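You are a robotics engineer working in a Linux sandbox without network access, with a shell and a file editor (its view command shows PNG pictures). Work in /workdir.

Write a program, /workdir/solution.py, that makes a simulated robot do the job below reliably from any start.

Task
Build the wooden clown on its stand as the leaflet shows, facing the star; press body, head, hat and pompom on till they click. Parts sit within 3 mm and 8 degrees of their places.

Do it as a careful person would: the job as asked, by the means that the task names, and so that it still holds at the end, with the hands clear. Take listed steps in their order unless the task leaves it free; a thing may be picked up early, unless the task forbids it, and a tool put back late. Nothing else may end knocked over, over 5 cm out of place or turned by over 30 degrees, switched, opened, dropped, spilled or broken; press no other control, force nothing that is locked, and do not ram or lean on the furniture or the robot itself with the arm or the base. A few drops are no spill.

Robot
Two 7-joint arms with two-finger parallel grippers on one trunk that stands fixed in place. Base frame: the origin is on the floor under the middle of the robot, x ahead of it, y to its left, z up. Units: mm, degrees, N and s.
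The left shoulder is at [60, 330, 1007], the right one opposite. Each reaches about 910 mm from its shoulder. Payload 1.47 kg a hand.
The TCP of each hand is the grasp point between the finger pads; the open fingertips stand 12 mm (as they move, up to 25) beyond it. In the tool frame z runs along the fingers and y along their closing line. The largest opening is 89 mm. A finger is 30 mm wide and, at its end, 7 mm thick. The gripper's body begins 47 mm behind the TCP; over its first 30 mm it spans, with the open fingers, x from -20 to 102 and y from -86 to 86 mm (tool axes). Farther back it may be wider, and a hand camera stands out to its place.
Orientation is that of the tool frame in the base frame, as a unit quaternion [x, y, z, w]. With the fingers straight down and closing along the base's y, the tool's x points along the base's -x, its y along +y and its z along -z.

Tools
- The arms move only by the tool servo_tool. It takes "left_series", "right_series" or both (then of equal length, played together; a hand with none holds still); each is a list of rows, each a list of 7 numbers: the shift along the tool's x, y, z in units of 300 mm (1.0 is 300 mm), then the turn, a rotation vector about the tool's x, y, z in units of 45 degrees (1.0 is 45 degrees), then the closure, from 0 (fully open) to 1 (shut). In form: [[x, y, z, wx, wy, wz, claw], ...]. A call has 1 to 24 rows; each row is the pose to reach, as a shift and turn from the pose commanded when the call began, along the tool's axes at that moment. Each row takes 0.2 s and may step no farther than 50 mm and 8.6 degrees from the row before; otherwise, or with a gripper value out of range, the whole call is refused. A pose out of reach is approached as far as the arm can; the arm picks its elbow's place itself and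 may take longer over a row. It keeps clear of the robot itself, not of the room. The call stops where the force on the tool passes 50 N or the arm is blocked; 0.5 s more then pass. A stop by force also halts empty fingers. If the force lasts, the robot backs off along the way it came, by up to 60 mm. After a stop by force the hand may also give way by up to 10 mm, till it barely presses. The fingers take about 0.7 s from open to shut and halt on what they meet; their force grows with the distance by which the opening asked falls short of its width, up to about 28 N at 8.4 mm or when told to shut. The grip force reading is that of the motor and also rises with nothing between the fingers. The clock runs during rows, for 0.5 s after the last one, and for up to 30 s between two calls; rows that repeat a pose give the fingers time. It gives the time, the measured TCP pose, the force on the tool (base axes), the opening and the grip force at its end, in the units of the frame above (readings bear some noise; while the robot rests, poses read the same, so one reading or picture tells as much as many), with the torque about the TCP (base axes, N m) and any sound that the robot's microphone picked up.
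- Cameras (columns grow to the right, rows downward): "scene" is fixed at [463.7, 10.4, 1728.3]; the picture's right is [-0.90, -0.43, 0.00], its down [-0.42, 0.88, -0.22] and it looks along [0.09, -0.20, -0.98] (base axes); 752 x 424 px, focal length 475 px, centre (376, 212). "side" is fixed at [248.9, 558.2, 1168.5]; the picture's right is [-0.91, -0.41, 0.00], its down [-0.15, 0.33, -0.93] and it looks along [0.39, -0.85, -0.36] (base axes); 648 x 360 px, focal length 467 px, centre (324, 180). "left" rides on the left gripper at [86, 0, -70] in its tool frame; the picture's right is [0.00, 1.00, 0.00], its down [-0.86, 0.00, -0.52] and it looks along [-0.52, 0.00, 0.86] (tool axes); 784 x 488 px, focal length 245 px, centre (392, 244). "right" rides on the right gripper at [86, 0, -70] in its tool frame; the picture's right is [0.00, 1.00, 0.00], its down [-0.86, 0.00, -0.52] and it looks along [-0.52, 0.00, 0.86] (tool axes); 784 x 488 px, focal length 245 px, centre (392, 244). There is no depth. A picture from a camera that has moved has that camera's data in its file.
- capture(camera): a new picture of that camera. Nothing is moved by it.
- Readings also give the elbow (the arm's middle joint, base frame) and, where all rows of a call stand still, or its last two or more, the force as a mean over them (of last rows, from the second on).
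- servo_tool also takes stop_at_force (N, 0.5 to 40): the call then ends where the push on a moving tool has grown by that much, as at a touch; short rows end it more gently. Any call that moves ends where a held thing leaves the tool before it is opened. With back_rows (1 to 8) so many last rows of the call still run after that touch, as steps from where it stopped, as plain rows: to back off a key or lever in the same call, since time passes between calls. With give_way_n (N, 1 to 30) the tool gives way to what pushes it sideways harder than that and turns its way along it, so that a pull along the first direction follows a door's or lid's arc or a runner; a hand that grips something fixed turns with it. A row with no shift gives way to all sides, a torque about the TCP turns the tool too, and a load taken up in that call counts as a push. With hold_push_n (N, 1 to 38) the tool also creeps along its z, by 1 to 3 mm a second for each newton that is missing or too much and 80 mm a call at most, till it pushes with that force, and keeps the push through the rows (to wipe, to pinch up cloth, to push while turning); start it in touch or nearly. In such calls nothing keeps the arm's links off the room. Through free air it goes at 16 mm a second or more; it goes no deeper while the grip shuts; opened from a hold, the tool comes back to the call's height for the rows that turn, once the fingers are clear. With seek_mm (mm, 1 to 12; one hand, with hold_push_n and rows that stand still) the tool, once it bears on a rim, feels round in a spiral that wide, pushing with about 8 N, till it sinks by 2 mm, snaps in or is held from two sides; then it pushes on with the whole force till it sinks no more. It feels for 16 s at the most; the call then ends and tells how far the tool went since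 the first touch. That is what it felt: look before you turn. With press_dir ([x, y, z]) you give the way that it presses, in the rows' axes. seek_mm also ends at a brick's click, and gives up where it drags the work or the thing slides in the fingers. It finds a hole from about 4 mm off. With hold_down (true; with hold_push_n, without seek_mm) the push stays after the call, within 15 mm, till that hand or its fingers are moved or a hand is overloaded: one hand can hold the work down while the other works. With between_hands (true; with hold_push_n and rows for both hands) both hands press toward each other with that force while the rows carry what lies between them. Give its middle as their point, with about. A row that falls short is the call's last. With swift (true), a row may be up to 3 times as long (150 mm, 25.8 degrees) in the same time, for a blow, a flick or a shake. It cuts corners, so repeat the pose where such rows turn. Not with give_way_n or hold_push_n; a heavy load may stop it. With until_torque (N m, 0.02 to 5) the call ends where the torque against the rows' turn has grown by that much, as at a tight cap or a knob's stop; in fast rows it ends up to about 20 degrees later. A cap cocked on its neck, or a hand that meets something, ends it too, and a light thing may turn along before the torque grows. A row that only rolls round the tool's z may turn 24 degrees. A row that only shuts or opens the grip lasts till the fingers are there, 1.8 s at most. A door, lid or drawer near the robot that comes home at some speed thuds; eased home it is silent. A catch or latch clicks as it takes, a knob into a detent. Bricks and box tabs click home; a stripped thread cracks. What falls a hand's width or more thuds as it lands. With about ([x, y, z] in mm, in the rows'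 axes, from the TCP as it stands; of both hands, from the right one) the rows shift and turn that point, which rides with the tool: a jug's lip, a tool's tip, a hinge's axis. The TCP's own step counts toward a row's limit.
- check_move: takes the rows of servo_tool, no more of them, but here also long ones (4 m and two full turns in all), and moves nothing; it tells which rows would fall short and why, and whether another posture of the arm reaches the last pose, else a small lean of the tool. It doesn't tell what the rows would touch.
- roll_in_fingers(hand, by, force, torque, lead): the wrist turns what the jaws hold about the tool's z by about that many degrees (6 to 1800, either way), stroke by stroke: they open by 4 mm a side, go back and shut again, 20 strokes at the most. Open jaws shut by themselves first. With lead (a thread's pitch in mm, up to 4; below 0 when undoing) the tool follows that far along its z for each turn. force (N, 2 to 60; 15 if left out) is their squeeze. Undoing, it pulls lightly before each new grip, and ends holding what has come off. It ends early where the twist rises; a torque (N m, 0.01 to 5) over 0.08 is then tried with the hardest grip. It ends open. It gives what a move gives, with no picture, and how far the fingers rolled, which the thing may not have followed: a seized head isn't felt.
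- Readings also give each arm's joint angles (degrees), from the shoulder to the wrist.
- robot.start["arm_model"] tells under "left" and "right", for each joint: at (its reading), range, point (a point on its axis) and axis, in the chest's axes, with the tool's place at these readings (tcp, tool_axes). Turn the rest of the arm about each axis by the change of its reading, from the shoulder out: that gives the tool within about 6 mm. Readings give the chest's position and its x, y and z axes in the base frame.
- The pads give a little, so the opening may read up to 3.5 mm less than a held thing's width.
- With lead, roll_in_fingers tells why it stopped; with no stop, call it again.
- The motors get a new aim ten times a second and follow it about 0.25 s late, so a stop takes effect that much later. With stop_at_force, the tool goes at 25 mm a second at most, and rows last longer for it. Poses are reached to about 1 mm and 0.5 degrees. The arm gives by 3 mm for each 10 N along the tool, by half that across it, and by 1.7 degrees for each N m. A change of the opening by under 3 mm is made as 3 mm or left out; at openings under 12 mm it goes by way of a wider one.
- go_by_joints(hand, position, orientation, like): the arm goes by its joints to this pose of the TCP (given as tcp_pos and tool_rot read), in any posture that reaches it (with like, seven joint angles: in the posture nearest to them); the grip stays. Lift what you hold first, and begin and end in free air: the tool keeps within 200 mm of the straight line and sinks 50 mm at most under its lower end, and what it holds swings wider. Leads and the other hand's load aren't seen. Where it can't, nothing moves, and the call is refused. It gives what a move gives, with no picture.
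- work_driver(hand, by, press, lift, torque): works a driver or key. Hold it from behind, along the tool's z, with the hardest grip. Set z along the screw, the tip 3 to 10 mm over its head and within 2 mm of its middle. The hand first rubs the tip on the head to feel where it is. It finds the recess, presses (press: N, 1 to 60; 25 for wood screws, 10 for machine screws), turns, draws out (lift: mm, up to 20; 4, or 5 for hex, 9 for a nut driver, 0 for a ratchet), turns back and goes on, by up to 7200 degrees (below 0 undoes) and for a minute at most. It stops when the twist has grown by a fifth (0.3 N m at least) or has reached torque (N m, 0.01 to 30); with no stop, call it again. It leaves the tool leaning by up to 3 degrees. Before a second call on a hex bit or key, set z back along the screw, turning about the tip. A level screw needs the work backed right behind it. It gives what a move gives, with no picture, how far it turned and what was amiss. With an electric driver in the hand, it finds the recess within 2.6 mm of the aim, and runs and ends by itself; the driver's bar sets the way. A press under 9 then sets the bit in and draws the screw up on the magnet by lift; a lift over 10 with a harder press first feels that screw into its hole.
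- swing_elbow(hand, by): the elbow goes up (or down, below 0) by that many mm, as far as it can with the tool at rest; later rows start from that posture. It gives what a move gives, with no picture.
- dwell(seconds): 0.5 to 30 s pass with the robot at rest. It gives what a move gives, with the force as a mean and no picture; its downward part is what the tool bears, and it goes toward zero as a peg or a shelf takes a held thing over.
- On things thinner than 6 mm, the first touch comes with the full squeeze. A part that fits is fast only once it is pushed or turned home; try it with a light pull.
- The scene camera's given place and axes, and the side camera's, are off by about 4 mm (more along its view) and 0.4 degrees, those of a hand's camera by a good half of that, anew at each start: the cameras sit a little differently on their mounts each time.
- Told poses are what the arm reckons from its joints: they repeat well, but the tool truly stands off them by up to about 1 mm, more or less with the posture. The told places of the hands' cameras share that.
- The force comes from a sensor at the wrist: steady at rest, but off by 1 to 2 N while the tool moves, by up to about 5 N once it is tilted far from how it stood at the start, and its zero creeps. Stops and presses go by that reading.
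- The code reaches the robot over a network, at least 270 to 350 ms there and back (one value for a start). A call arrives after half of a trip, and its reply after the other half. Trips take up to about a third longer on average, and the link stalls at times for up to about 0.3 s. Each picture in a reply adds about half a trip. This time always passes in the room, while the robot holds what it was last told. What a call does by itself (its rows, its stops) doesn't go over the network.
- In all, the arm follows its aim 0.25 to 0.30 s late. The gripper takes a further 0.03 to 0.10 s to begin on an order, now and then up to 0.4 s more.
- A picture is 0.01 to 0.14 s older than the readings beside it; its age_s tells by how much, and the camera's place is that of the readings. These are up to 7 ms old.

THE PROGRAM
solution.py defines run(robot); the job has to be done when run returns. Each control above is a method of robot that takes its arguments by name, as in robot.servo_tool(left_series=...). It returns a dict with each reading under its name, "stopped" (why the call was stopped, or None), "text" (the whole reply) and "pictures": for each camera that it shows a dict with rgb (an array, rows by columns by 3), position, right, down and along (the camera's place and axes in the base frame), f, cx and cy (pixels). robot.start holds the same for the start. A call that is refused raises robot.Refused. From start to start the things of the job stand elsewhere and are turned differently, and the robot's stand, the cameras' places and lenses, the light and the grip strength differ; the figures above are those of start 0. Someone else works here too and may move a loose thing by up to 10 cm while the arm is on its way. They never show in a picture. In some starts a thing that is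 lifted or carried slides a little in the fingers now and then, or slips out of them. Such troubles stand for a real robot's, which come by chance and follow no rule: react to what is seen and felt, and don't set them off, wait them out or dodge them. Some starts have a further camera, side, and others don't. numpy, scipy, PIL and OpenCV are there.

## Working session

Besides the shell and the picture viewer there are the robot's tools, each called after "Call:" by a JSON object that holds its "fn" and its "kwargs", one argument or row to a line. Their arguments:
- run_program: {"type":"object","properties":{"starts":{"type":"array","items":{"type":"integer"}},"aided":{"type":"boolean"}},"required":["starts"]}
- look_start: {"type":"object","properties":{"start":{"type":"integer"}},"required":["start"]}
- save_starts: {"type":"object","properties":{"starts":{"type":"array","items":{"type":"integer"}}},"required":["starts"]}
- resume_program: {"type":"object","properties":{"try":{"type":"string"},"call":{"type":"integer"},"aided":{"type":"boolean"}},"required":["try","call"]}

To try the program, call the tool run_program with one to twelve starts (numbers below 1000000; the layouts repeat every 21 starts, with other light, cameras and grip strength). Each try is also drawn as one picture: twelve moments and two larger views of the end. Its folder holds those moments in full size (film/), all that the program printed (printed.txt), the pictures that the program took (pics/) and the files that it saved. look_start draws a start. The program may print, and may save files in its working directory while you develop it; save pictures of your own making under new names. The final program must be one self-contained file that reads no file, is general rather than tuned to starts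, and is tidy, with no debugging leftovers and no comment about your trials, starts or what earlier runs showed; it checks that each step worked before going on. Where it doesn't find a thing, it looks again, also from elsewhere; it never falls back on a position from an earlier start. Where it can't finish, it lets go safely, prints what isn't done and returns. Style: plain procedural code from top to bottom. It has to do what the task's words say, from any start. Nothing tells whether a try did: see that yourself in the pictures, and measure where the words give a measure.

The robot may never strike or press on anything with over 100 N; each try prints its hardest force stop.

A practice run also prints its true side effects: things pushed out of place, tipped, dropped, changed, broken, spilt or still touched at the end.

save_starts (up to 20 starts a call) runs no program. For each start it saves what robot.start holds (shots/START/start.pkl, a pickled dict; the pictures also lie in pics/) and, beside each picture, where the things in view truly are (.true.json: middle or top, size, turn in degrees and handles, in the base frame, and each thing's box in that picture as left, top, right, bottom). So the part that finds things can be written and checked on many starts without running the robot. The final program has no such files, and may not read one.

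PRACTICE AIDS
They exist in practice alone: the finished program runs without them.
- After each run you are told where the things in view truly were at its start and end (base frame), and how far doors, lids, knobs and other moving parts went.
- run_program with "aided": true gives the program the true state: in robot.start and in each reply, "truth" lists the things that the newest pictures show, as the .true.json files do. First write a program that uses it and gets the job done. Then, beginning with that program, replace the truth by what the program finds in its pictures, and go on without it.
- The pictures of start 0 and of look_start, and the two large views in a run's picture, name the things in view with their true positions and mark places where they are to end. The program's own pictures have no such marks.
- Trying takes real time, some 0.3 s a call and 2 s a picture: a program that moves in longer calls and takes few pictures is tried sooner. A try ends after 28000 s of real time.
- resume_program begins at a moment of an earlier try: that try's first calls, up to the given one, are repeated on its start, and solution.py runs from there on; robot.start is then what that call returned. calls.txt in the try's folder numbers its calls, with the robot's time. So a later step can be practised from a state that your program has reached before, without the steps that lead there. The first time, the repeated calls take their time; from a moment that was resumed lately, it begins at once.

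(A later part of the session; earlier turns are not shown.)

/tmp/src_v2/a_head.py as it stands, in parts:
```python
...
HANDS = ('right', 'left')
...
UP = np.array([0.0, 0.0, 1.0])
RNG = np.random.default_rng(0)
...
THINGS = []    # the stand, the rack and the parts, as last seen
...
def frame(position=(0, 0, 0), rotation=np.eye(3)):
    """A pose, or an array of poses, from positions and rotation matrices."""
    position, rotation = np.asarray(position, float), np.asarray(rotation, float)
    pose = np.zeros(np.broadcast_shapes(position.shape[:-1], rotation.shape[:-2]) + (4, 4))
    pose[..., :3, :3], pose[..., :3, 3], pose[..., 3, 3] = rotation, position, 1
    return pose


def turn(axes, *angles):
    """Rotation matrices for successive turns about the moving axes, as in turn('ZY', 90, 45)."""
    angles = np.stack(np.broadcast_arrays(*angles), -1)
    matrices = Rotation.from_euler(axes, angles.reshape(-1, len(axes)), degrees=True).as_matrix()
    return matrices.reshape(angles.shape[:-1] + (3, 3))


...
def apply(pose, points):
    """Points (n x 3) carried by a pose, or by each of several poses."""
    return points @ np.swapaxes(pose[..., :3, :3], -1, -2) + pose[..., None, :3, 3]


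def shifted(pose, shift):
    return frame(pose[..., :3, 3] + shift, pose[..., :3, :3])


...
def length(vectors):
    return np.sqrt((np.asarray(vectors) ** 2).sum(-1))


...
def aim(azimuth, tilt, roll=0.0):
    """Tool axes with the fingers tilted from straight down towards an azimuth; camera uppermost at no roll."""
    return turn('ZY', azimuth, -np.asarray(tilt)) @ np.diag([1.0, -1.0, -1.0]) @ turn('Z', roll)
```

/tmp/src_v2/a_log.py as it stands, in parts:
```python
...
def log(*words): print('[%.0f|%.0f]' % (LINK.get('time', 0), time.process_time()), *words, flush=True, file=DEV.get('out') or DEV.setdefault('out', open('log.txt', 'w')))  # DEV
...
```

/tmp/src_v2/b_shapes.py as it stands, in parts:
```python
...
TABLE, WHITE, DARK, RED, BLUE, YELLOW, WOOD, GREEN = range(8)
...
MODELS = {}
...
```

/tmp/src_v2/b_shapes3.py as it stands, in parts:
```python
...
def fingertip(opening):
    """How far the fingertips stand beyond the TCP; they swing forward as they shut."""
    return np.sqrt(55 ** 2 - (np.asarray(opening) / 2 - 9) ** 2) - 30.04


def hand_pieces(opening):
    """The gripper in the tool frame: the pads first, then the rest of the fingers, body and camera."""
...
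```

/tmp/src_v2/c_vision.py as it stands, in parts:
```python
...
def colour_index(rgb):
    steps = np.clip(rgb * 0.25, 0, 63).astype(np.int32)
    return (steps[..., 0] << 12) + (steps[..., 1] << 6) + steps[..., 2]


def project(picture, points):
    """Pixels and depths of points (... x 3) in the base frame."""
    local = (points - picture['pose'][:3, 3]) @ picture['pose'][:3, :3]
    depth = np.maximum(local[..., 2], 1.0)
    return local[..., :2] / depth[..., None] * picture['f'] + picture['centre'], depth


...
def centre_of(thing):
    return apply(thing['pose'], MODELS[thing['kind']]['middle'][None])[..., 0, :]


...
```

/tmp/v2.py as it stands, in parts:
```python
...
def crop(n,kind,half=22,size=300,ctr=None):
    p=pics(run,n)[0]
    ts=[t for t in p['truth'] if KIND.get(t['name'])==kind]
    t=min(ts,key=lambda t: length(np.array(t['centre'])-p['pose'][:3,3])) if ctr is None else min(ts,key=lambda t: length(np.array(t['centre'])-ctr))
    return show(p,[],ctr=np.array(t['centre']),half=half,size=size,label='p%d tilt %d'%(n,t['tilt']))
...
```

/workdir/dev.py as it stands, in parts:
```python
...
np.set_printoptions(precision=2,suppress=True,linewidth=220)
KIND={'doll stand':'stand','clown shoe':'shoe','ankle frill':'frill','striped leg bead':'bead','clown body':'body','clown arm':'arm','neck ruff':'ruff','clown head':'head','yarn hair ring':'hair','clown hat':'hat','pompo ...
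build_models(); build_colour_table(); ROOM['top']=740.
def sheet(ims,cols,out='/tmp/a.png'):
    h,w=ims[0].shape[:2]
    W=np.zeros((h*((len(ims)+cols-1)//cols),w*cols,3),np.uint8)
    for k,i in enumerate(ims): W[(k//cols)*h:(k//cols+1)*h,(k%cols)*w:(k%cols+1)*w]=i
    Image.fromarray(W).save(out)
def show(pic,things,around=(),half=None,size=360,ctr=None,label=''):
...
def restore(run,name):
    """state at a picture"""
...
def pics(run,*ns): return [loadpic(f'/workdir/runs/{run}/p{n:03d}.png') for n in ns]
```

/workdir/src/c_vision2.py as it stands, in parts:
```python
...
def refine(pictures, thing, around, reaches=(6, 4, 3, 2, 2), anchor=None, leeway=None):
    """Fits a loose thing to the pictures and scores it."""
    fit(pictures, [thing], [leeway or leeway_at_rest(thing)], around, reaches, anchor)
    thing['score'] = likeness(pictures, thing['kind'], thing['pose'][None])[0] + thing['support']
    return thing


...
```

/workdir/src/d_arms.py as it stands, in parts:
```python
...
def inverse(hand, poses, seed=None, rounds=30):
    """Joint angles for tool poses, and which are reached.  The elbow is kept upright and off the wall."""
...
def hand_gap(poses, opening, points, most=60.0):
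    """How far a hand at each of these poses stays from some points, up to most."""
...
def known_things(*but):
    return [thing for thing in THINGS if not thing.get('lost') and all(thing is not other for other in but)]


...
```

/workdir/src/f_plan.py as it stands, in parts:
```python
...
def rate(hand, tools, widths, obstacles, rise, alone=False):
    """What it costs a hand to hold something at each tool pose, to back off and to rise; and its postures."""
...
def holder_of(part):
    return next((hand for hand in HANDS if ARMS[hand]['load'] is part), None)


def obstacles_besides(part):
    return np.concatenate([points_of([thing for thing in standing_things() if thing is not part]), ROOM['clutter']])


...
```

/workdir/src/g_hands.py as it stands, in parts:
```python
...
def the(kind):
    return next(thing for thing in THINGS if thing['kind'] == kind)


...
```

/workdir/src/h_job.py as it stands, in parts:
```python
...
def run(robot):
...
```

View /tmp/a.png

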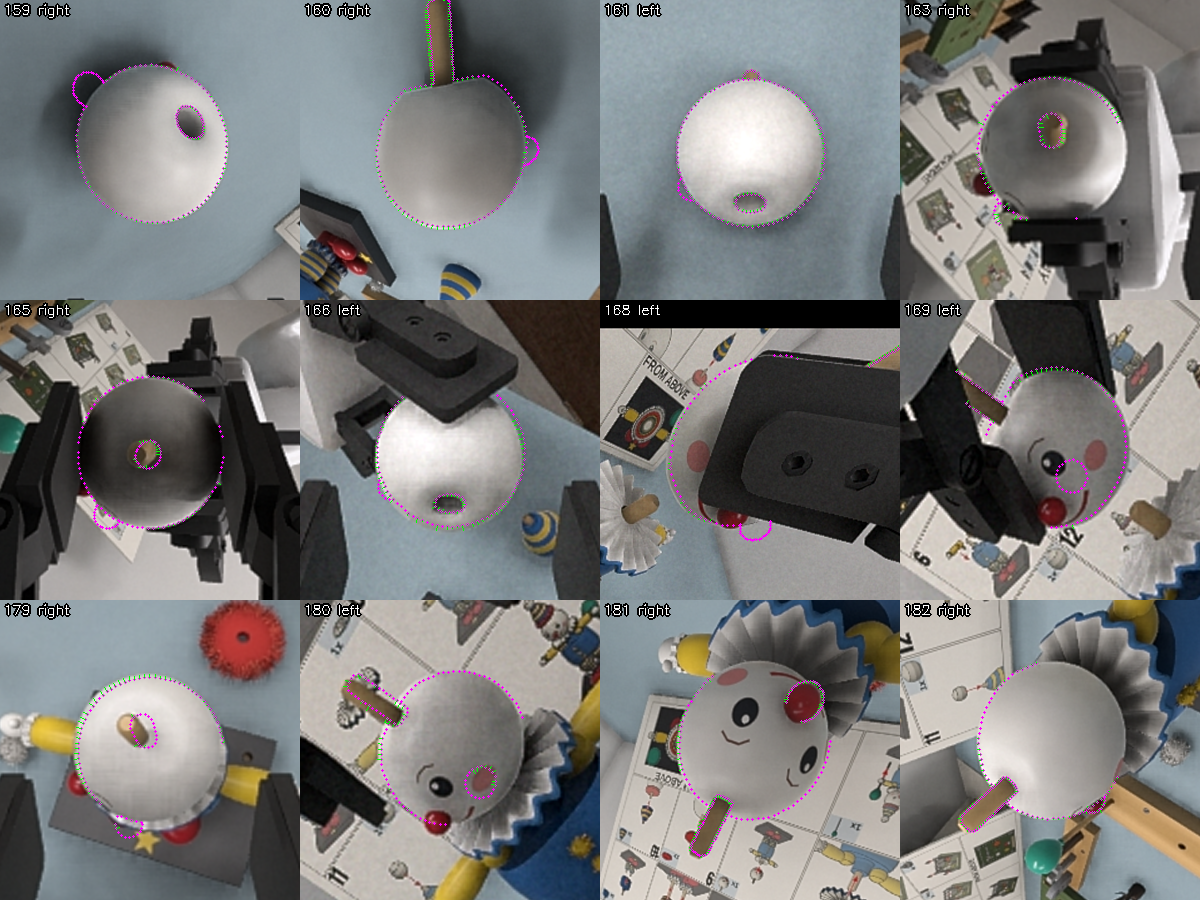

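```bash
cd /workdir && grep -E "picture.*" runs/014_start5/log.txt | awk '{printf "%s %s %s; ", $1,$3,$4}' | grep -o "\[69.*\[763[^;]*;"; ./lg 014_start5 1 690 742 | cut -c1-150; grep -E "candidate pompom|room" runs/014_start0/log.txt | cut -c1-330; grep -h "room" runs/014*/log.txt | cut -c1-300
cat > /tmp/t12.py <<'EOF'
from dev import *
ims=[]
for f in ['runs/014_start5/p009.png','runs/014_start5/p097.png','runs/014_start0/p002.png','runs/014_start0/p003.png']:
    ims.append(np.array(Image.open('/workdir/'+f).convert('RGB'))[:420,60:720])
sheet(ims,2)
EOF
./py /tmp/t12.py
```

```text
[690|95] p099 left; [690|96] p100 right; [708|96] p101 left; [717|97] p102 left; [731|102] p103 left; [741|102] p104 left; [756|107] p105 left; [763|107] p106 left;
[690|96] fitted body 0.90/339 <err [ 0.7 -1. -0.2] tilt 0/0 yaw 0> stand 0.94/212 <err [ 0.7 -1.2 -0.6] tilt 0/0 yaw 0> 
[690|96] SEAT body side 0.2 height 0.5 tilt 0.3 spin 0.2 None TRUE [ 0. 0. 97.] size [57.0, 38.0, 76.0] tilt 0 yaw 0
[717|98] inspected arm score 1.60 <err [-0.1 -3.4 0.1] tilt 67/67 yaw 2>
[717|99] SETBACK no hand can grip the arm where it is
[717|100] SETBACK no hand can grip the arm where it is
[717|101] SETBACK no hand can grip the arm where it is
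[741|103] inspected arm score 1.52 <err [-0.9 -0.7 -0.5] tilt 127/127 yaw -0>
[741|107] plan arm left total 12.5 first 3.6 grips 4442 121
[741|107] == arm pick left tilt 9 width 53.8
[92|31]   candidate pompom [ 862.2 -368.7  747. ] tilt 0 score 1.04 support 0.40
[92|31]   candidate pompom [ 864.5 -129.5  747. ] tilt 0 score 0.75 support 0.19
[92|31]   candidate pompom [ 862.7 -256.4  747. ] tilt 0 score 0.78 support 0.23
[92|31]   candidate pompom [ 863.5 -219.7  747. ] tilt 0 score 0.79 support 0.24
[92|33]   candidate pompom [ 862.3 -368.8  747. ] tilt 0 score 1.04 support 0.40
[92|33]   candidate pompom [863.4 159.6 747. ] tilt 0 score 0.96 support 0.35
[92|33]   candidate pompom [ 863.9 -160.7  747. ] tilt 0 score 0.77 support 0.21
[92|33]   candidate pompom [ 864.3 -149.5  747. ] tilt 0 score 0.76 support 0.19
[92|35] room 490.0 -590.0 856.0 clutter 6261 found 16 rack 1.95 stand 1.46 balloon 1.93 body 1.64 head 1.72 ruff 1.63 hair 1.92 hat 1.20 shoe 1.79 shoe 1.74 arm 1.64 arm 1.58 bead 1.29 bead 1.16 frill 1.43 frill 1.36 pompom 0.00
[1524|173]   candidate pompom [ 862.4 -369.2  747. ] tilt 0 score 1.05 support 0.40
[1524|173]   candidate pompom [ 863.2 -220.5  747. ] tilt 0 score 0.79 support 0.23
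[1524|173]   candidate pompom [862.9 199.4 747. ] tilt 0 score 0.80 support 0.23
[1524|173]   candidate pompom [ 863.6 -170.1  747. ] tilt 0 score 0.79 support 0.25
[1524|175]   candidate pompom [ 862.8 -370.2  746.2] tilt 96 score 1.11 support 0.42
[1524|175]   candidate pompom [ 861.  -230.7  748.4] tilt 55 score 0.91 support 0.28
[1524|175]   candidate pompom [861.4 198.9 748. ] tilt 51 score 0.95 support 0.34
[1524|175]   candidate pompom [ 861.5 -164.5  748.6] tilt 58 score 0.92 support 0.30
[1545|177]   candidate pompom [ 857.4 -363.7  753.1] tilt 51 score 1.01 support 0.35
[1545|177]   candidate pompom [ 856.8 -363.2  753.6] tilt 52 score 1.01 support 0.34
[1545|177]   candidate pompom [ 855.9 -361.7  754.6] tilt 55 score 1.02 support 0.34
[1545|177]   candidate pompom [ 858.7 -363.2  754.4] tilt 125 score 0.78 support 0.28
[1619|180]   candidate pompom [ 862.2 -369.   747. ] tilt 0 score 1.06 support 0.42
[1619|180]   candidate pompom [ 863.9 -159.4  747. ] tilt 0 score 0.82 support 0.24
[1619|180]   candidate pompom [ 862.8 -249.   747. ] tilt 0 score 0.78 support 0.22
[1619|180]   candidate pompom [864.8 -56.  747. ] tilt 0 score 0.76 support 0.21
[1619|182]   candidate pompom [ 861.4 -217.   748.2] tilt 57 score 0.93 support 0.31
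[1619|182]   candidate pompom [ 861.5 -160.9  748.8] tilt 57 score 0.90 support 0.28
[1619|182]   candidate pompom [862.5 -57.1 749. ] tilt 61 score 0.88 support 0.28
[1619|182]   candidate pompom [ 862.9 -117.5  747.6] tilt 54 score 0.88 support 0.26
[1639|184]   candidate pompom [ 857.2 -364.7  752.1] tilt 46 score 0.86 support 0.28
[1639|184]   candidate pompom [ 858.5 -365.2  752.1] tilt 91 score 0.93 support 0.31
[1639|184]   candidate pompom [ 857.5 -363.7  751.5] tilt 83 score 0.77 support 0.27
[1639|184]   candidate pompom [ 857.1 -363.2  753.2] tilt 26 score 0.81 support 0.23
[1656|186]   candidate pompom [ 859.  -209.9  752.1] tilt 50 score 0.88 support 0.25
[1656|186]   candidate pompom [ 857.4 -186.7  754.4] tilt 58 score 0.95 support 0.41
[1656|186]   candidate pompom [ 861.1 -232.5  749.5] tilt 54 score 0.82 support 0.25
[1656|186]   candidate pompom [ 861.3 -208.6  749.2] tilt 56 score 0.86 support 0.28
[92|35] room 490.0 -590.0 856.0 clutter 6261 found 16 rack 1.95 stand 1.46 balloon 1.93 body 1.64 head 1.72 ruff 1.63 hair 1.92 hat 1.20 shoe 1.79 shoe 1.74 arm 1.64 arm 1.58 bead 1.29 bead 1.16 frill 1.43 frill 1.36 pompom 0.00
[93|34] room 490.0 -588.0 856.0 clutter 6215 found 17 rack 1.99 stand 1.53 balloon 1.93 body 1.64 head 1.60 ruff 1.72 hair 1.96 hat 1.35 shoe 1.81 shoe 1.77 arm 1.76 arm 1.74 bead 1.28 bead 1.22 frill 1.37 frill 1.25 pompom 1.76
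[94|34] room 490.0 -538.0 856.0 clutter 5512 found 17 rack 1.96 stand 1.49 balloon 1.90 body 1.70 head 1.72 ruff 1.62 hair 1.95 hat 1.12 shoe 1.76 shoe 1.75 arm 1.65 arm 1.56 bead 1.29 bead 1.26 frill 1.30 frill 1.33 pompom 1.74
[90|31] room 490.0 -538.0 858.0 clutter 5440 found 17 rack 1.93 stand 1.49 balloon 1.85 body 1.70 head 1.68 ruff 1.58 hair 1.93 hat 1.21 shoe 1.77 shoe 1.67 arm 1.66 arm 1.59 bead 1.14 bead 1.14 frill 1.30 frill 1.29 pompom 1.69
[94|33] room 490.0 -490.0 856.0 clutter 4299 found 17 rack 1.98 stand 1.51 balloon 1.91 body 1.69 head 1.77 ruff 1.69 hair 1.96 hat 1.34 shoe 1.79 shoe 1.76 arm 1.71 arm 1.58 bead 1.34 bead 1.28 frill 1.42 frill 1.39 pompom 1.59
[96|32] room 490.0 -538.0 856.0 clutter 5341 found 17 rack 1.99 stand 1.44 balloon 1.86 body 1.62 head 1.71 ruff 1.67 hair 1.89 hat 1.27 shoe 1.74 shoe 1.66 arm 1.68 arm 1.63 bead 1.25 bead 1.25 frill 1.37 frill 1.35 pompom 1.68
```

View /tmp/a.png

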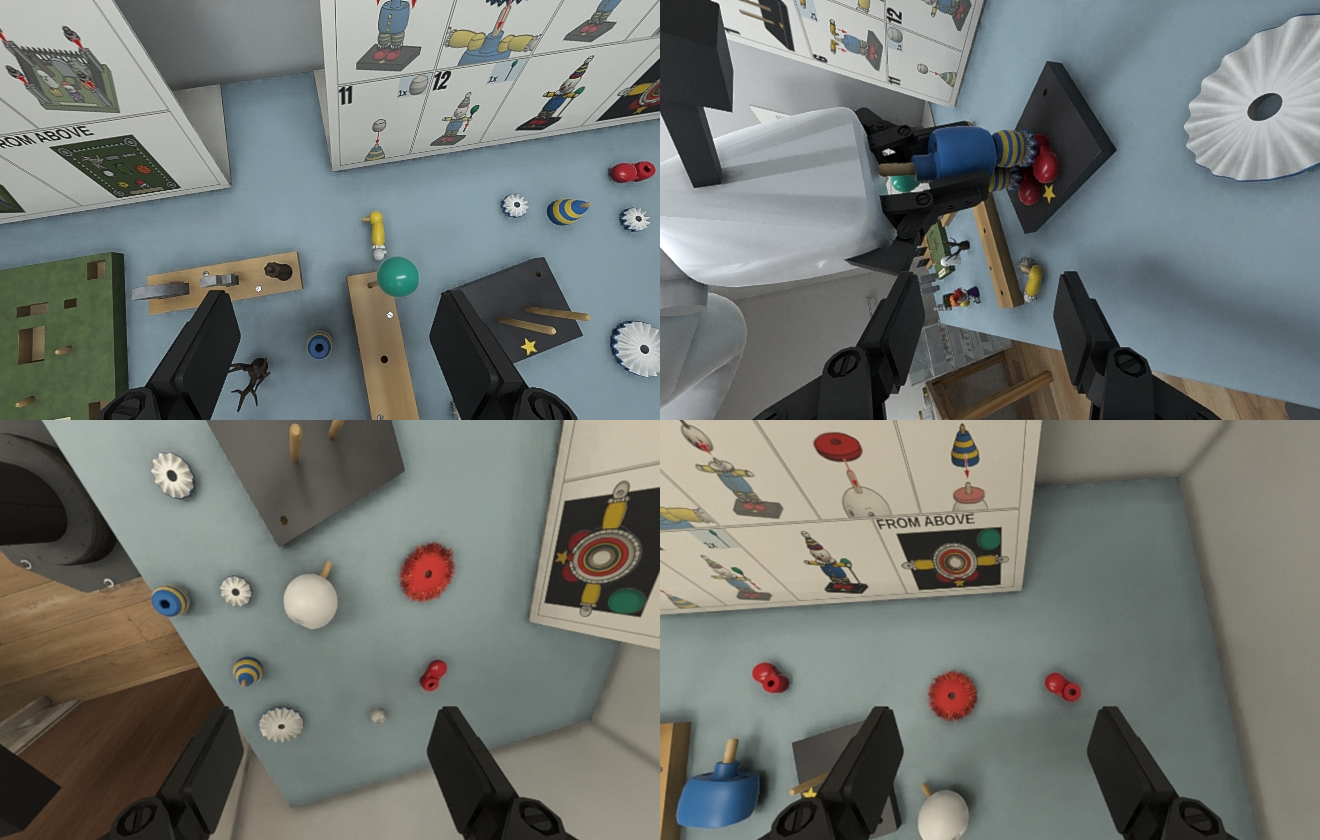

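```bash
cd /workdir && cat > /tmp/t13.py <<'EOF'
from dev import *
restore('014_start5','p103')
part=min([t for t in THINGS if t['kind']=='arm'],key=lambda t:-t['pose'][0,3])
print(centre_of(part),part['pose'][:3,:3])
obs=obstacles_besides(part)
n=6000
az,ti,ro=RNG.uniform(-180,180,n),RNG.uniform(0,75,n),RNG.uniform(-180,180,n)
R=aim(az,ti,ro)
for op in (0,22):
  tips=hand_pieces(op)[0]['corners']; tips=np.r_[tips,tips*[1,-1,1]]
  tools=frame(centre_of(part)+RNG.normal(0,12,(n,3))*[1,1,0]-R@np.array([0,0,fingertip(op)]),R)
  tools=shifted(tools,(742-apply(tools,tips)[...,2].min(1))[:,None]*UP)
  for h in HANDS:
    j,ok=inverse(h,tools)
    g=hand_gap(tools,op,obs,12)
    c=rate(h,tools,np.full(n,max(op-8.,0)),obs,0)[0]
    f=np.isfinite(c)
    print(op,h,'reach',ok.sum(),'clear',(ok&(g>1)).sum(),'rated',f.sum())
    for i in np.flatnonzero(f)[np.argsort(c[f])[:6]]: print('   az %.0f tilt %.0f roll %.0f c %.1f'%(az[i],ti[i],ro[i],c[i]),'closing',tools[i,:3,1])
EOF
./py /tmp/t13.py; cat /tmp/tp.py
```

```text
[775.32  98.24 746.49] [[-0.99 -0.02 -0.13]
 [ 0.12 -0.39 -0.91]
 [-0.03 -0.92  0.39]]
0 right reach 821 clear 58 rated 8
   az 55 tilt 30 roll -13 c 0.9 closing [ 0.91 -0.4   0.11]
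   az 54 tilt 32 roll -5 c 1.1 closing [ 0.85 -0.52  0.05]
   az 54 tilt 21 roll 12 c 1.3 closing [ 0.68 -0.73 -0.08]
   az 63 tilt 35 roll 5 c 1.9 closing [ 0.85 -0.52 -0.05]
   az 69 tilt 33 roll -13 c 3.3 closing [ 0.98 -0.17  0.13]
   az 81 tilt 51 roll -5 c 3.3 closing [ 0.99 -0.09  0.07]
0 left reach 1941 clear 208 rated 13
   az -74 tilt 48 roll 6 c 0.0 closing [-0.98 -0.2  -0.08]
   az -64 tilt 59 roll -2 c 0.1 closing [-0.89 -0.46  0.03]
   az -72 tilt 61 roll 6 c 0.1 closing [-0.96 -0.25 -0.1 ]
   az -80 tilt 51 roll -0 c 0.3 closing [-0.98 -0.18  0.  ]
   az -90 tilt 55 roll -1 c 0.6 closing [-1.   -0.    0.02]
   az -94 tilt 32 roll 10 c 1.4 closing [-0.97  0.21 -0.09]
22 right reach 846 clear 73 rated 54
   az 26 tilt 32 roll -62 c 0.6 closing [ 0.88 -0.1   0.47]
   az 43 tilt 32 roll -26 c 0.6 closing [ 0.88 -0.41  0.23]
   az 62 tilt 32 roll 47 c 1.3 closing [ 0.32 -0.86 -0.39]
   az 37 tilt 32 roll -60 c 1.4 closing [0.89 0.06 0.46]
   az 55 tilt 30 roll -13 c 1.5 closing [ 0.91 -0.4   0.11]
   az 57 tilt 34 roll -82 c 1.6 closing [0.56 0.62 0.55]
22 left reach 1958 clear 184 rated 126
   az -80 tilt 51 roll -0 c 0.0 closing [-0.98 -0.18  0.  ]
   az -72 tilt 49 roll -17 c 0.0 closing [-0.85 -0.48  0.22]
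   az -70 tilt 58 roll 3 c 0.0 closing [-0.94 -0.33 -0.04]
   az -81 tilt 57 roll -9 c 0.0 closing [-0.96 -0.24  0.13]
   az -80 tilt 58 roll -16 c 0.1 closing [-0.92 -0.31  0.24]
   az -83 tilt 52 roll 27 c 0.1 closing [-0.92  0.18 -0.36]
exec(open('/workdir/dev.py').read())
DEV['out']=open('/dev/null','w')
def layout(n):
    T={}
    for f in glob.glob(f'/workdir/shots/{n}/pics/*.true.json')+glob.glob(f'/workdir/shots/{n}/*.true.json'):
        d=json.load(open(f)); d=d if isinstance(d,list) else d.get('things',d)
        for t in d: T[(t['name'],tuple(t['centre']))]=t
    load_arms(pickle.load(open(f'/workdir/shots/{n}/start.pkl','rb')))
    THINGS.clear()
    for t in T.values():
        t=dict(t,kind=KIND[t['name']]); p=truepose(t,1 if t['kind']!='arm' else RNG.choice([-1,1]))
        if t['kind']!='balloon' and not (t['kind']=='arm' and t['tilt']<20): p=set_on_table(t['kind'],p[:3,:3],apply(p,MODELS[t['kind']]['middle'][None])[0])
        THINGS.append(dict(kind=t['kind'],pose=p))
    y=[t for t in THINGS if t['kind']=='balloon'][0]['pose'][1,3]
    THINGS.append(dict(kind='rack',pose=frame((640,y+3,740))))
    ROOM.update(top=740.0, front=490.0, wall=y-600, leaflet=([0],[858.0]), clutter=np.zeros((0,3)))
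    for h in HANDS: ARMS[h]['parked']=ARMS[h]['joints']=inverse(h,PARKING[h])[0][0]
def simulate(n):
    layout(n); stand=[t for t in THINGS if t['kind']=='stand'][0]; out=[]; T0=time.process_time()
    for kind in STEPS:
        for part in [t for t in THINGS if t['kind']==kind]:
            s=kind+':'; t0=time.process_time(); seats=free_seats(kind)
            for _ in range(4):
                try: ms=plan_moves(part,[stand['pose']@x for x in seats])
                except Setback as e: s+='FAIL(%s)'%str(e)[:10]; part.update(seat=seats[0],pose=stand['pose']@seats[0]); break
                for m in ms:
                    if m['action']=='mount':
                        seat=min(seats,key=lambda x:misfit(kind,m['place'],stand['pose']@x)[0])
                        part.update(seat=seat,pose=stand['pose']@seat); d=misfit(kind,m['place'],part['pose'])[1]
                        s+='M%d'%angle_between((m['place']@m['grip'])[:3,2],-UP)+('^%d'%(d+.5) if d>1 else '')
                        if kind in CLICKING:
                            try: m=plan_touch(part,*pressing_grips(kind),part['pose']); s+='p%d'%angle_between((m['place']@m['grip'])[:3,2],-UP)
                            except Setback: s+='pFAIL'
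                        elif kind not in ROUND:
                            p=part['pose']; part['pose']=p@frame(rotation=turn('Z',RNG.choice([-10,10])))
                            try: plan_touch(part,*grips_for(part),p)
                            except Setback: s+='sFAIL'
                            part['pose']=p
                    elif m['action']=='set down': part['pose']=m['place']; s+='_'
                    else: s+=('>' if m['action']=='pass' else '')+m['hand'][0].upper()
                if 'seat' in part: break
            out.append(s+('(%.0fs)'%(time.process_time()-t0) if time.process_time()-t0>12 else ''))
    print(n,'%.0fs'%(time.process_time()-T0),' '.join(out),flush=True)
if __name__=='__main__':
    for n in sys.argv[1].split(','): simulate(int(n))
```

```bash
cd /workdir && for s in 0 3 4 5 12; do echo == $s; ./lg 014_start$s 1 | grep -E "\] hold" | grep -B1 -A1 -E "SLID" | cut -c1-160; done
```

```text
== 0
== 3
[178|40] hold shoe 2 support 0.73 of 111 score 1.14 shift [ 1. -0. -1.1] turn [-0.4 -0.5 0.2] <err [-0.5 -1. 0.4] tilt 0/1 yaw -2> 
[223|50] hold shoe 1 support 0.95 of 99 score 1.52 shift [-3.7 -1.9 -2. ] turn [-9. -0.5 13.5] <err [ 0.7 0.8 -1. ] tilt 1/0 yaw 2> LOOSE SLID
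[238|57] hold shoe 1 support 0.94 of 105 score 1.50 shift [-0.2 -0.6 0.2] turn [-0.3 -0. 0.8] <err [-0.6 0. -0.2] tilt 0/1 yaw 1> 
--
[293|61] hold shoe 2 support 0.94 of 161 score 1.61 shift [ 0.1 0.1 -0.1] turn [0.4 0.2 0.2] <err [-0.4 -0.4 0. ] tilt 1/1 yaw -0> 
[300|62] hold shoe 2 support 0.89 of 150 score 1.59 shift [-0.5 -0.4 -1. ] turn [ 1.4 0.9 -15.1] <err [-0.8 0.1 0.6] tilt 2/0 yaw -2> LOOSE SLID
[451|75] hold shoe 3 support 0.89 of 225 score 1.59 shift [-0. 0.1 -0.1] turn [-0.5 -0.4 -1. ] <err [-0.6 -0. 0.5] tilt 1/2 yaw -2> 
--
[802|119] hold body 1 support 0.77 of 160 score 1.41 shift [ 0.2 -0. 0.2] turn [-0.2 -0.3 0. ] <err [-0.3 0.5 -0.6] tilt 90/90 yaw -0> 
[819|122] hold body 2 support 0.81 of 333 score 1.25 shift [-4.6 0. 3.2] turn [ 0. -2.6 -0.3] <err [-0.1 -0.2 -0.4] tilt 80/79 yaw -0> LOOSE SLID
[856|135] hold body 2 support 0.87 of 334 score 1.26 shift [-0.2 -0.2 0.1] turn [0.4 0.1 0.2] <err [-0.6 0.8 -0.7] tilt 66/66 yaw 0> 
--
[914|139] hold body 2 support 0.92 of 326 score 1.34 shift [0. 0. 0.1] turn [-0.1 -0. -0.1] <err [-0.1 -1. -0.3] tilt 0/0 yaw -0> 
[981|147] hold arm 1 support 0.68 of 150 score 1.27 shift [-3.4 -0.8 4.1] turn [ 6.9 -77.7 0.3] <err [-0.6 -4.4 -7.9] tilt 8/90 yaw -0> LOOSE SLID
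[1004|154] hold arm 2 support 0.77 of 213 score 1.40 shift [ 2.6 -0.2 -5. ] turn [ 16.9 -88. 3.8] <err [ 1.1 1.1 -0.2] tilt 84/88 yaw -2> LOOSE SLID
[1035|161] hold arm 2 support 0.84 of 274 score 1.49 shift [ 0. -0.1 0.1] turn [ 0.5 -0.4 -0. ] <err [ 0.3 -2. 1. ] tilt 60/63 yaw -1> 
--
[1096|166] hold arm 2 support 0.69 of 152 score 1.06 shift [ 0.4 0.1 -0.4] turn [-0. 0.4 0. ] <err [-0.4 -0.2 0.5] tilt 0/2 yaw -0> 
[1151|171] hold arm 1 support 0.84 of 136 score 1.52 shift [ 1.5 -0.8 0.4] turn [-30.8 -5.6 -12.9] <err [-1.6 0.8 -0.9] tilt 64/52 yaw 2> LOOSE SLID
[1174|177] hold arm 2 support 0.87 of 234 score 1.51 shift [ 1.2 -0.1 -1.9] turn [5.9 2.4 3. ] <err [0.7 0.9 1. ] tilt 24/21 yaw -1> LOOSE 
== 4
[248|43] hold shoe 1 support 0.92 of 140 score 1.50 shift [ 0.7 -0.2 -0.7] turn [ 0.1 -0.7 -0.5] <err [-0.6 2.1 0.5] tilt 1/0 yaw 2> 
[278|46] hold shoe 3 support 0.91 of 232 score 1.49 shift [ 0.6 -0.2 -1.6] turn [ 0.2 -1.3 13.2] <err [-0.2 0.9 1. ] tilt 2/0 yaw 1> LOOSE SLID
[317|53] hold shoe 3 support 0.96 of 208 score 1.53 shift [ 0.3 -0.1 -0.2] turn [-0.1 -0.5 0.5] <err [-0.2 1.2 1.3] tilt 1/1 yaw 1> 
== 5
[763|107] hold arm 1 support 0.68 of 169 score 1.19 shift [-0.4 0.6 0.1] turn [ 0.5 -0.1 -0.5] <err [-0.8 -0.3 -1.3] tilt 127/128 yaw 0> 
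[781|110] hold arm 2 support 0.79 of 264 score 1.34 shift [ 0.2 1.1 -0.4] turn [ 0.7 -12.3 -1.4] <err [ 0.7 -0.1 1.2] tilt 73/67 yaw 2> LOOSE SLID
[810|118] hold arm 2 support 0.78 of 276 score 1.37 shift [-0.7 -0.1 0.4] turn [-1. 0.5 -0.3] <err [-1.2 -1.5 -1.2] tilt 98/96 yaw 5> 
[822|118] hold arm 2 support 0.77 of 201 score 1.08 shift [ 0.4 -0.1 1. ] turn [ 0.2 0.1 -0. ] <err [-1.8 -0.4 -1.9] tilt 98/96 yaw 4> 
[864|122] hold arm 3 support 0.69 of 366 score 1.16 shift [-1.5 -0. 0.3] turn [16.3 1.2 14.6] <err [-0.6 1.6 0.3] tilt 22/10 yaw 0> LOOSE SLID
[898|129] hold arm 2 support 0.74 of 211 score 1.25 shift [ 1.3 -0.2 -0.6] turn [-5.1 -0.3 -6.1] <err [ 1.7 0.6 -0.3] tilt 125/122 yaw -1> LOOSE 
== 12
[976|121] hold arm 1 support 0.79 of 82 score 1.20 shift [0.7 0.3 0.5] turn [ 0.1 -0.3 -0.2] <err [-2.3 0.2 -0.9] tilt 37/72 yaw 1> 
[993|125] hold arm 2 support 0.77 of 150 score 1.33 shift [ 0.3 0.7 -0.5] turn [72. -2.4 -1.6] <err [1.1 0.5 3.6] tilt 69/32 yaw 2> LOOSE SLID
[1020|131] hold arm 2 support 0.78 of 179 score 1.34 shift [ 0.5 -0.2 0.3] turn [-0.1 1.2 0.9] <err [-1.1 -1. 2.4] tilt 61/44 yaw 3> 
[1030|132] hold arm 2 support 0.78 of 219 score 1.33 shift [-0.2 0.2 2.2] turn [-26.1 0. -11.5] <err [-0.1 1.5 1.2] tilt 50/47 yaw -4> LOOSE SLID
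[1069|136] hold arm 3 support 0.75 of 314 score 1.29 shift [-0.3 -0.2 0.4] turn [-0.3 -0.1 0.1] <err [0.8 1.3 1.4] tilt 0/7 yaw -4> 
--
[1346|182] hold head 2 support 0.60 of 196 score 0.89 shift [ 0. -0. -0.] turn [-0.1 0. 0.1] <err [-0.7 -0.8 -0.2] tilt 0/0 yaw 29> 
[1350|183] hold head 2 support 0.69 of 199 score 1.05 shift [-0. 0.6 -0. ] turn [ 12.7 -1.2 -12.9] <err [-0.1 -1.9 -0.3] tilt 1/1 yaw 47> LOOSE SLID
[1726|198] hold hair 1 support 0.91 of 78 score 1.69 shift [ 0.2 0.1 -0.8] turn [-0.1 -0.3 -0.1] <err [-0.3 1.2 1.1] tilt 1/0 yaw 0> 
```

```bash
cd /workdir && ./lg 014_start3 1 266 304 | cut -c1-190; ./lg 014_start4 1 248 337 | cut -c1-190
```

```text
[266|58] hold shoe 1 support 0.93 of 140 score 1.53 shift [0.2 0.1 0.1] turn [ 0.1 -0.9 -0.5] <err [-0.5 -0. 0.6] tilt 1/0 yaw -0> 
[266|58] == shoe mount right tilt 0 width 40.9
[274|59] still there? stand support 0.86 of 153 moved [-0.1 0.1 0. ] [ 0. -0. -0.2] <err [-0.5 0.6 -0.7] tilt 0/0 yaw -0>
[290|61] hold shoe 3 support 0.89 of 233 score 1.56 shift [ 0.7 0.1 -0. ] turn [-0. -0.8 -0.2] <err [-0.9 0.1 0.4] tilt 1/0 yaw -1> 
[290|61] fitted shoe 0.91/232 <err [-0.9 0.1 0.5] tilt 1/0 yaw -1> stand 0.91/603 <err [-0.4 0.3 -0.8] tilt 0/0 yaw -0> 
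[290|61] line up: shift [ 0.5 0.7 -10.5] swing 1.3
[293|61] hold shoe 2 support 0.94 of 161 score 1.61 shift [ 0.1 0.1 -0.1] turn [0.4 0.2 0.2] <err [-0.4 -0.4 0. ] tilt 1/1 yaw -0> 
[293|62] fitted shoe 0.94/162 <err [-0.4 -0.3 -0.1] tilt 1/1 yaw -0> stand 0.88/355 <err [-0.3 0.1 -0.8] tilt 0/0 yaw -0> 
[293|62] line up: shift [ 0.2 -0.9 0.4] swing 0.9
[300|62] hold shoe 2 support 0.89 of 150 score 1.59 shift [-0.5 -0.4 -1. ] turn [ 1.4 0.9 -15.1] <err [-0.8 0.1 0.6] tilt 2/0 yaw -2> LOOSE SLID
[300|62] fitted shoe 0.89/158 <err [-1.1 0.3 0.3] tilt 2/0 yaw -2> stand 0.87/352 <err [-0.3 0.3 -0.8] tilt 0/0 yaw -0> 
[300|62] descended shoe side 3.6 height 60.4 of 0 tilt 1.5 spin 14.9 hand [ 0.2 0.5 59.5] F [ 0.4 -0.1 0. ]
[303|62] SETBACK the shoe missed its peg
[303|63] plan shoe right total 6.2 first 0.0 grips 769 1
[303|63] == shoe mount right tilt 2 width 40.9
[248|43] hold shoe 1 support 0.92 of 140 score 1.50 shift [ 0.7 -0.2 -0.7] turn [ 0.1 -0.7 -0.5] <err [-0.6 2.1 0.5] tilt 1/0 yaw 2> 
[248|43] == shoe mount right tilt 0 width 40.9
[256|43] still there? stand support 0.84 of 139 moved [-0. -0.2 0. ] [ 0. -0. 0.4] <err [0.5 1.4 0.1] tilt 0/0 yaw 1>
[278|46] hold shoe 3 support 0.91 of 232 score 1.49 shift [ 0.6 -0.2 -1.6] turn [ 0.2 -1.3 13.2] <err [-0.2 0.9 1. ] tilt 2/0 yaw 1> LOOSE SLID
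[278|46] SETBACK the shoe has slid in the fingers
[278|47] plan shoe right total 6.7 first 0.0 grips 769 1
[278|47] == shoe mount right tilt 1 width 40.9
[292|47] still there? stand support 0.84 of 139 moved [-0.1 0.2 0. ] [ 0. 0. -0.4] <err [0.4 1.6 0.2] tilt 0/0 yaw 0>
[317|53] hold shoe 3 support 0.96 of 208 score 1.53 shift [ 0.3 -0.1 -0.2] turn [-0.1 -0.5 0.5] <err [-0.2 1.2 1.3] tilt 1/1 yaw 1> 
[317|53] fitted shoe 0.95/208 <err [-0.1 1.2 1.2] tilt 1/1 yaw 1> stand 0.90/538 <err [0.2 1.3 0.3] tilt 0/0 yaw 0> 
[317|53] line up: shift [ -0.7 -1.1 -11.1] swing 0.9
[321|53] hold shoe 2 support 0.94 of 200 score 1.46 shift [-0.1 -0. -0. ] turn [ 0.2 -0.1 0.4] <err [0.2 1.3 1.6] tilt 1/2 yaw 1> 
[321|53] fitted shoe 0.93/200 <err [0.3 1.3 1.7] tilt 1/2 yaw 1> stand 0.91/345 <err [0.6 1.3 0.3] tilt 0/0 yaw 0> 
[321|53] line up: shift [ 0.4 -0.1 0.5] swing 0.8
[331|53] hold shoe 2 support 0.84 of 141 score 1.29 shift [ 0.3 0.1 -0.2] turn [-1.2 2.3 0.3] <err [-0.4 1.4 1.1] tilt 2/2 yaw 0> LOOSE 
[331|54] fitted shoe 0.84/141 <err [-0.2 1.4 1.2] tilt 2/2 yaw 0> stand 0.87/376 <err [-0.5 1.2 0.4] tilt 0/0 yaw 1> 
[331|54] descended shoe side 1.4 height 13.9 of 13 tilt 2.4 spin -0.4 hand [ 0.6 0.2 13.7] F [-0.5 1.1 2. ]
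[336|54] fitted shoe 0.85/136 <err [0.1 0.8 1.5] tilt 2/0 yaw 0> stand 0.92/409 <err [-0.3 1.2 0.4] tilt 0/0 yaw 0> 
[336|54] SEAT shoe side 0.8 height 0.8 tilt 2.2 spin 15.7 sits askew TRUE [-12.8 -9.9 21. ] size [23.0, 41.0, 13.0] tilt 0 yaw 16
```

```bash
cd /workdir && for s in 0 3 5 12; do echo == $s; ./lg 014_start$s 1 | grep -E "(inspected|still there\?|gripped|descended) arm|== arm" | sed -E 's/moved .*</</; s/hand \[.*//' | cut -c1-110; done
```

```text
== 0
[715|95] inspected arm score 1.63 <err [-1.6 0.2 0.4] tilt 67/67 yaw 1>
[715|96] == arm pick right tilt 64 width 13.6
[731|96] still there? arm support 0.84 of 106 <err [ 0.1 -2.1 0.4] tilt 68/67 yaw 1>
[736|96] gripped arm opening 13.7 of 13.6
[738|97] == arm mount right tilt 79 width 13.6
[782|102] descended arm side 0.9 height 0.0 of 0 tilt 0.8 spin 0.1 
[811|104] inspected arm score 1.61 <err [ 2.1 -2.7 0.8] tilt 65/64 yaw 1>
[811|105] == arm pick right tilt 41 width 13.6
[825|105] still there? arm support 0.79 of 125 <err [ 1.7 -2.7 0.8] tilt 65/64 yaw 1>
[831|105] gripped arm opening 13.7 of 13.6
[833|105] == arm mount right tilt 72 width 13.6
[884|111] descended arm side 1.2 height 1.9 of 0 tilt 1.4 spin -1.5 
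== 3
[958|142] inspected arm score 1.38 <err [ -0.7 -10. -0.1] tilt 82/90 yaw -2>
[958|147] == arm pick left tilt 4 width 53.8
[973|147] still there? arm support 0.79 of 65 <err [ -0.1 -11. -0.1] tilt 82/90 yaw -2>
[979|147] gripped arm opening 51.9 of 53.8
[981|150] == arm pass right tilt 132 width 15.0
[1004|157] == arm pass right tilt 46 width 14.2
[1042|161] gripped arm opening 13.2 of 14.2
[1045|161] == arm mount right tilt 46 width 14.2
[1096|166] descended arm side 0.4 height 0.4 of 0 tilt 0.2 spin -0.1 
[1128|168] inspected arm score 1.50 <err [-2.9 -0.7 -1.7] tilt 31/67 yaw 2>
[1128|171] == arm pick right tilt 11 width 15.0
[1143|171] still there? arm support 0.76 of 121 <err [-4.1 -0.1 -1.7] tilt 31/67 yaw 1>
[1149|171] gripped arm opening 15.6 of 15.0
[1151|174] == arm pass left tilt 50 width 13.6
[1181|177] gripped arm opening 13.6 of 13.6
[1185|178] == arm mount left tilt 50 width 13.6
[1230|183] descended arm side 0.4 height -0.8 of 0 tilt 1.1 spin -0.4 
== 5
[717|98] inspected arm score 1.60 <err [-0.1 -3.4 0.1] tilt 67/67 yaw 2>
[741|103] inspected arm score 1.52 <err [-0.9 -0.7 -0.5] tilt 127/127 yaw -0>
[741|107] == arm pick left tilt 9 width 53.8
[756|107] still there? arm support 0.80 of 134 <err [-1. -1.1 -0.4] tilt 127/127 yaw -0>
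[761|107] gripped arm opening 51.9 of 53.8
[763|107] == arm pass right tilt 28 width 13.6
[781|114] == arm pass right tilt 50 width 13.6
[818|118] gripped arm opening 13.3 of 13.6
[822|118] == arm mount right tilt 50 width 13.6
[864|125] == arm pass left tilt 165 width 53.8
[904|129] gripped arm opening 51.9 of 53.8
[908|130] == arm pass right tilt 31 width 14.2
[945|134] gripped arm opening 13.3 of 14.2
[948|134] == arm mount right tilt 31 width 14.2
[1001|139] descended arm side 0.4 height 0.0 of 0 tilt 0.9 spin 0.2 
== 12
[848|108] inspected arm score 1.57 <err [0.4 2.7 1.2] tilt 66/67 yaw 2>
[848|109] == arm pick left tilt 41 width 13.6
[862|109] still there? arm support 0.85 of 123 <err [1.1 1.7 1.1] tilt 66/67 yaw 2>
[868|109] gripped arm opening 13.7 of 13.6
[870|109] == arm mount left tilt 73 width 13.6
[918|116] descended arm side 2.1 height -0.7 of 0 tilt 2.0 spin -5.7 
[956|119] inspected arm score 1.51 <err [-1.8 0.6 -0.4] tilt 37/67 yaw 2>
[956|121] == arm pick right tilt 4 width 15.0
[968|121] still there? arm support 0.74 of 98 <err [-1.9 0.6 -0.4] tilt 37/67 yaw 4>
[974|121] gripped arm opening 13.7 of 15.0
[976|121] == arm pass left tilt 55 width 13.6
[993|128] == arm pass left tilt 36 width 13.6
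[1026|131] gripped arm opening 11.5 of 13.6
[1030|132] == arm mount left tilt 57 width 13.6
[1080|137] descended arm side 0.5 height -0.6 of 0 tilt 2.1 spin 0.5 
```

```bash
cd /workdir && grep -E "picture" runs/014_start12/log.txt | awk -F'[][| ]+' '$2>924 && $2<1072 {printf "%s:%s ", $2,$5}'; echo; grep -E "picture" runs/014_start5/log.txt | awk -F'[][| ]+' '$2>820 && $2<866 {printf "%s:%s ", $2,$5}'; grep -h "watch" runs/014*/log.txt | awk '{print $5,$9,$11}' | python3 -c "
import sys,numpy as np
a=np.loadtxt(sys.stdin); print(len(a)); print(np.percentile(a,[5,25,50,75,95],axis=0))"
```

```text
943:p125 956:p126 968:p127 976:p128 993:p129 993:p130 1020:p131 1020:p132 1030:p133 1030:p134 1048:p135 1058:p136 1069:p137 1069:p138 
822:p111 822:p112 843:p113 850:p114 864:p115 864:p116 249
[[  3.14 106.    27.2 ]
 [  3.7  116.    52.  ]
 [  4.5  144.    61.  ]
 [  5.2  178.    69.  ]
 [  7.16 236.6   77.6 ]]
```

```bash
cd /workdir && grep -E "picture" runs/014_start3/log.txt | awk -F'[][| ]+' '$2>932 && $2<1152 {printf "%s:%s ", $2,$5}'; cat > crop.py <<'EOF'
from dev import *
# crop.py kind run:n,n,n[:state] ...
ims=[]
for spec in sys.argv[2:]:
  run,ns,*st=spec.split(':')
  for n in map(int,ns.split(',')):
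    s=restore(run,'p%03d'%(int(st[0]) if st else n)); p=pics(run,n)[0]
    cands=[t for t in THINGS if t['kind']==sys.argv[1] and t['pose'] is not None]
    part=next((t for t in cands if holder_of(t)),None) or min(cands,key=lambda t:length(project(p,centre_of(t))[0]-p['centre']))
    a=show(p,[part],known_things(part),half=MODELS[part['kind']]['radius']*1.15+5,size=260,label='%s %d %s'%(run[-2:],n,p['hand'])); ims.append(a)
sheet(ims,5)
EOF
./py crop.py arm 014_start12:125,126,127:127 014_start12:128,130 014_start3:116,117,118:118 014_start3:119,121 014_start3:134,135,136:136 014_start5:113,114:115
```

```text
948:p117 958:p118 973:p119 981:p120 1004:p121 1004:p122 1035:p123 1035:p124 1045:p125 1045:p126 1064:p127 1074:p128 1083:p129 1083:p130 1088:p131 1088:p132 1096:p133 1096:p134 1101:p135 1101:p136 1118:p137 1128:p138 1143:p139 1151:p140 
```

View /tmp/a.png

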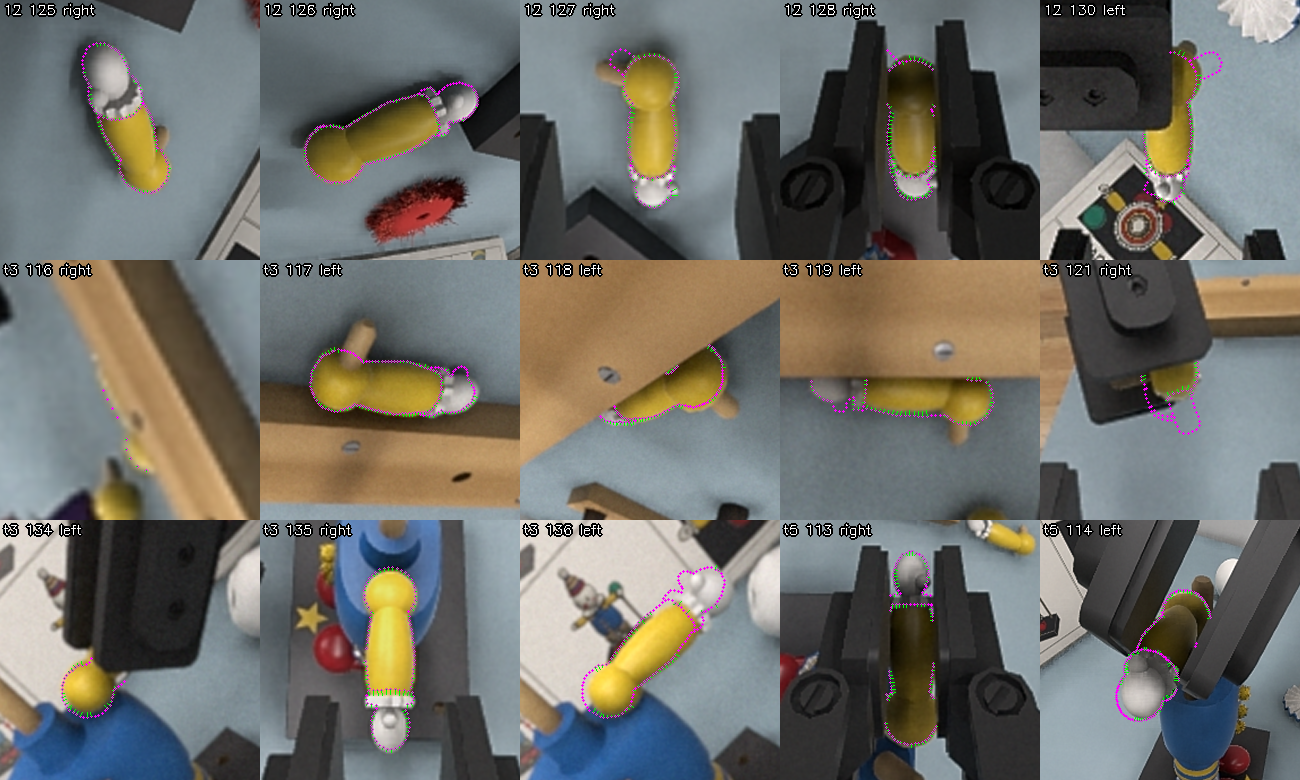

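```bash
cd /workdir && cat > /tmp/t14.py <<'EOF'
from dev import *
ims=[]
prof=[(12.3, 0), (16.1, 3), (19.9, 7.5), (22.4, 13), (23.3, 18), (23.3, 22), (22.5, 26),(20.5, 31), (16.9, 36), (11.8, 39.9)]
az,z=np.meshgrid(np.arange(-90,90,.3),np.arange(40,0,-.15))
r=np.interp(z,[p[1] for p in prof],[p[0] for p in prof])
P=np.stack([r*np.sin(np.radians(az)),-r*np.cos(np.radians(az)),z],-1)
for run,n in (('014_start12',181),('014_start12',180)):
    restore(run,'p%03d'%n); p=pics(run,n)[0]
    t=[t for t in p['truth'] if t['name']=='clown head'][0]; print(t)
    h=dict(kind='head',pose=frame(the('head')['pose'][:3,3],turn('Z',t['yaw'])))
    refine([p],h,known_things(the('head')),leeway=(np.eye(3),(2,2,2),(3,3,1)))
    uv=project(p,apply(h['pose'],P.reshape(-1,3)))[0].reshape(P.shape[:2]+(2,)).astype(np.float32)-.5
    im=cv2.remap(p['rgb'],uv,None,cv2.INTER_LINEAR)
    cl=MODELS['colours'][colour_index(im)][...,RED]
    a=np.clip(im,0,255).astype(np.uint8)
    for x in range(0,600,50): cv2.line(a,(x,0),(x,8),(0,255,0))
    ims+= [a,np.repeat((cl*255).astype(np.uint8)[...,None],3,2)]
    m=cl>0.5; lab,k=ndimage.label(m)
    for i in range(1,k+1):
        s=lab==i
        if s.sum()>300: print(az[s].mean(),z[s].mean(),s.sum(),np.log(np.median(im[s],0)/np.median(im[s],0)[1]))
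sheet(ims,2)
EOF
./py /tmp/t14.py
```

```text
{'name': 'clown head', 'centre': [695.0, -140.0, 891.0], 'size': [46.0, 52.0, 60.0], 'yaw': -138.0, 'tilt': 4, 'foot_top_z': [859.0, 922.0]}
-15.779439646092971 8.658120918475124 14241 [ 1.08  0.   -0.01]
49.49023083264501 15.397279472382758 2426 [ 0.49  0.   -0.05]
84.69855182926663 2.8632240853662054 1312 [ 0.47  0.   -0.06]
{'name': 'clown head', 'centre': [695.0, -140.0, 891.0], 'size': [46.0, 52.0, 60.0], 'yaw': -138.0, 'tilt': 4, 'foot_top_z': [859.0, 922.0]}
-22.251277848149062 13.466015945160821 13421 [ 1.08  0.   -0.01]
49.81899038461406 15.13725961538485 2496 [ 0.49  0.   -0.06]
-39.04896142433282 1.2968842729973993 337 [ 0.4  0.  -0.1]
```

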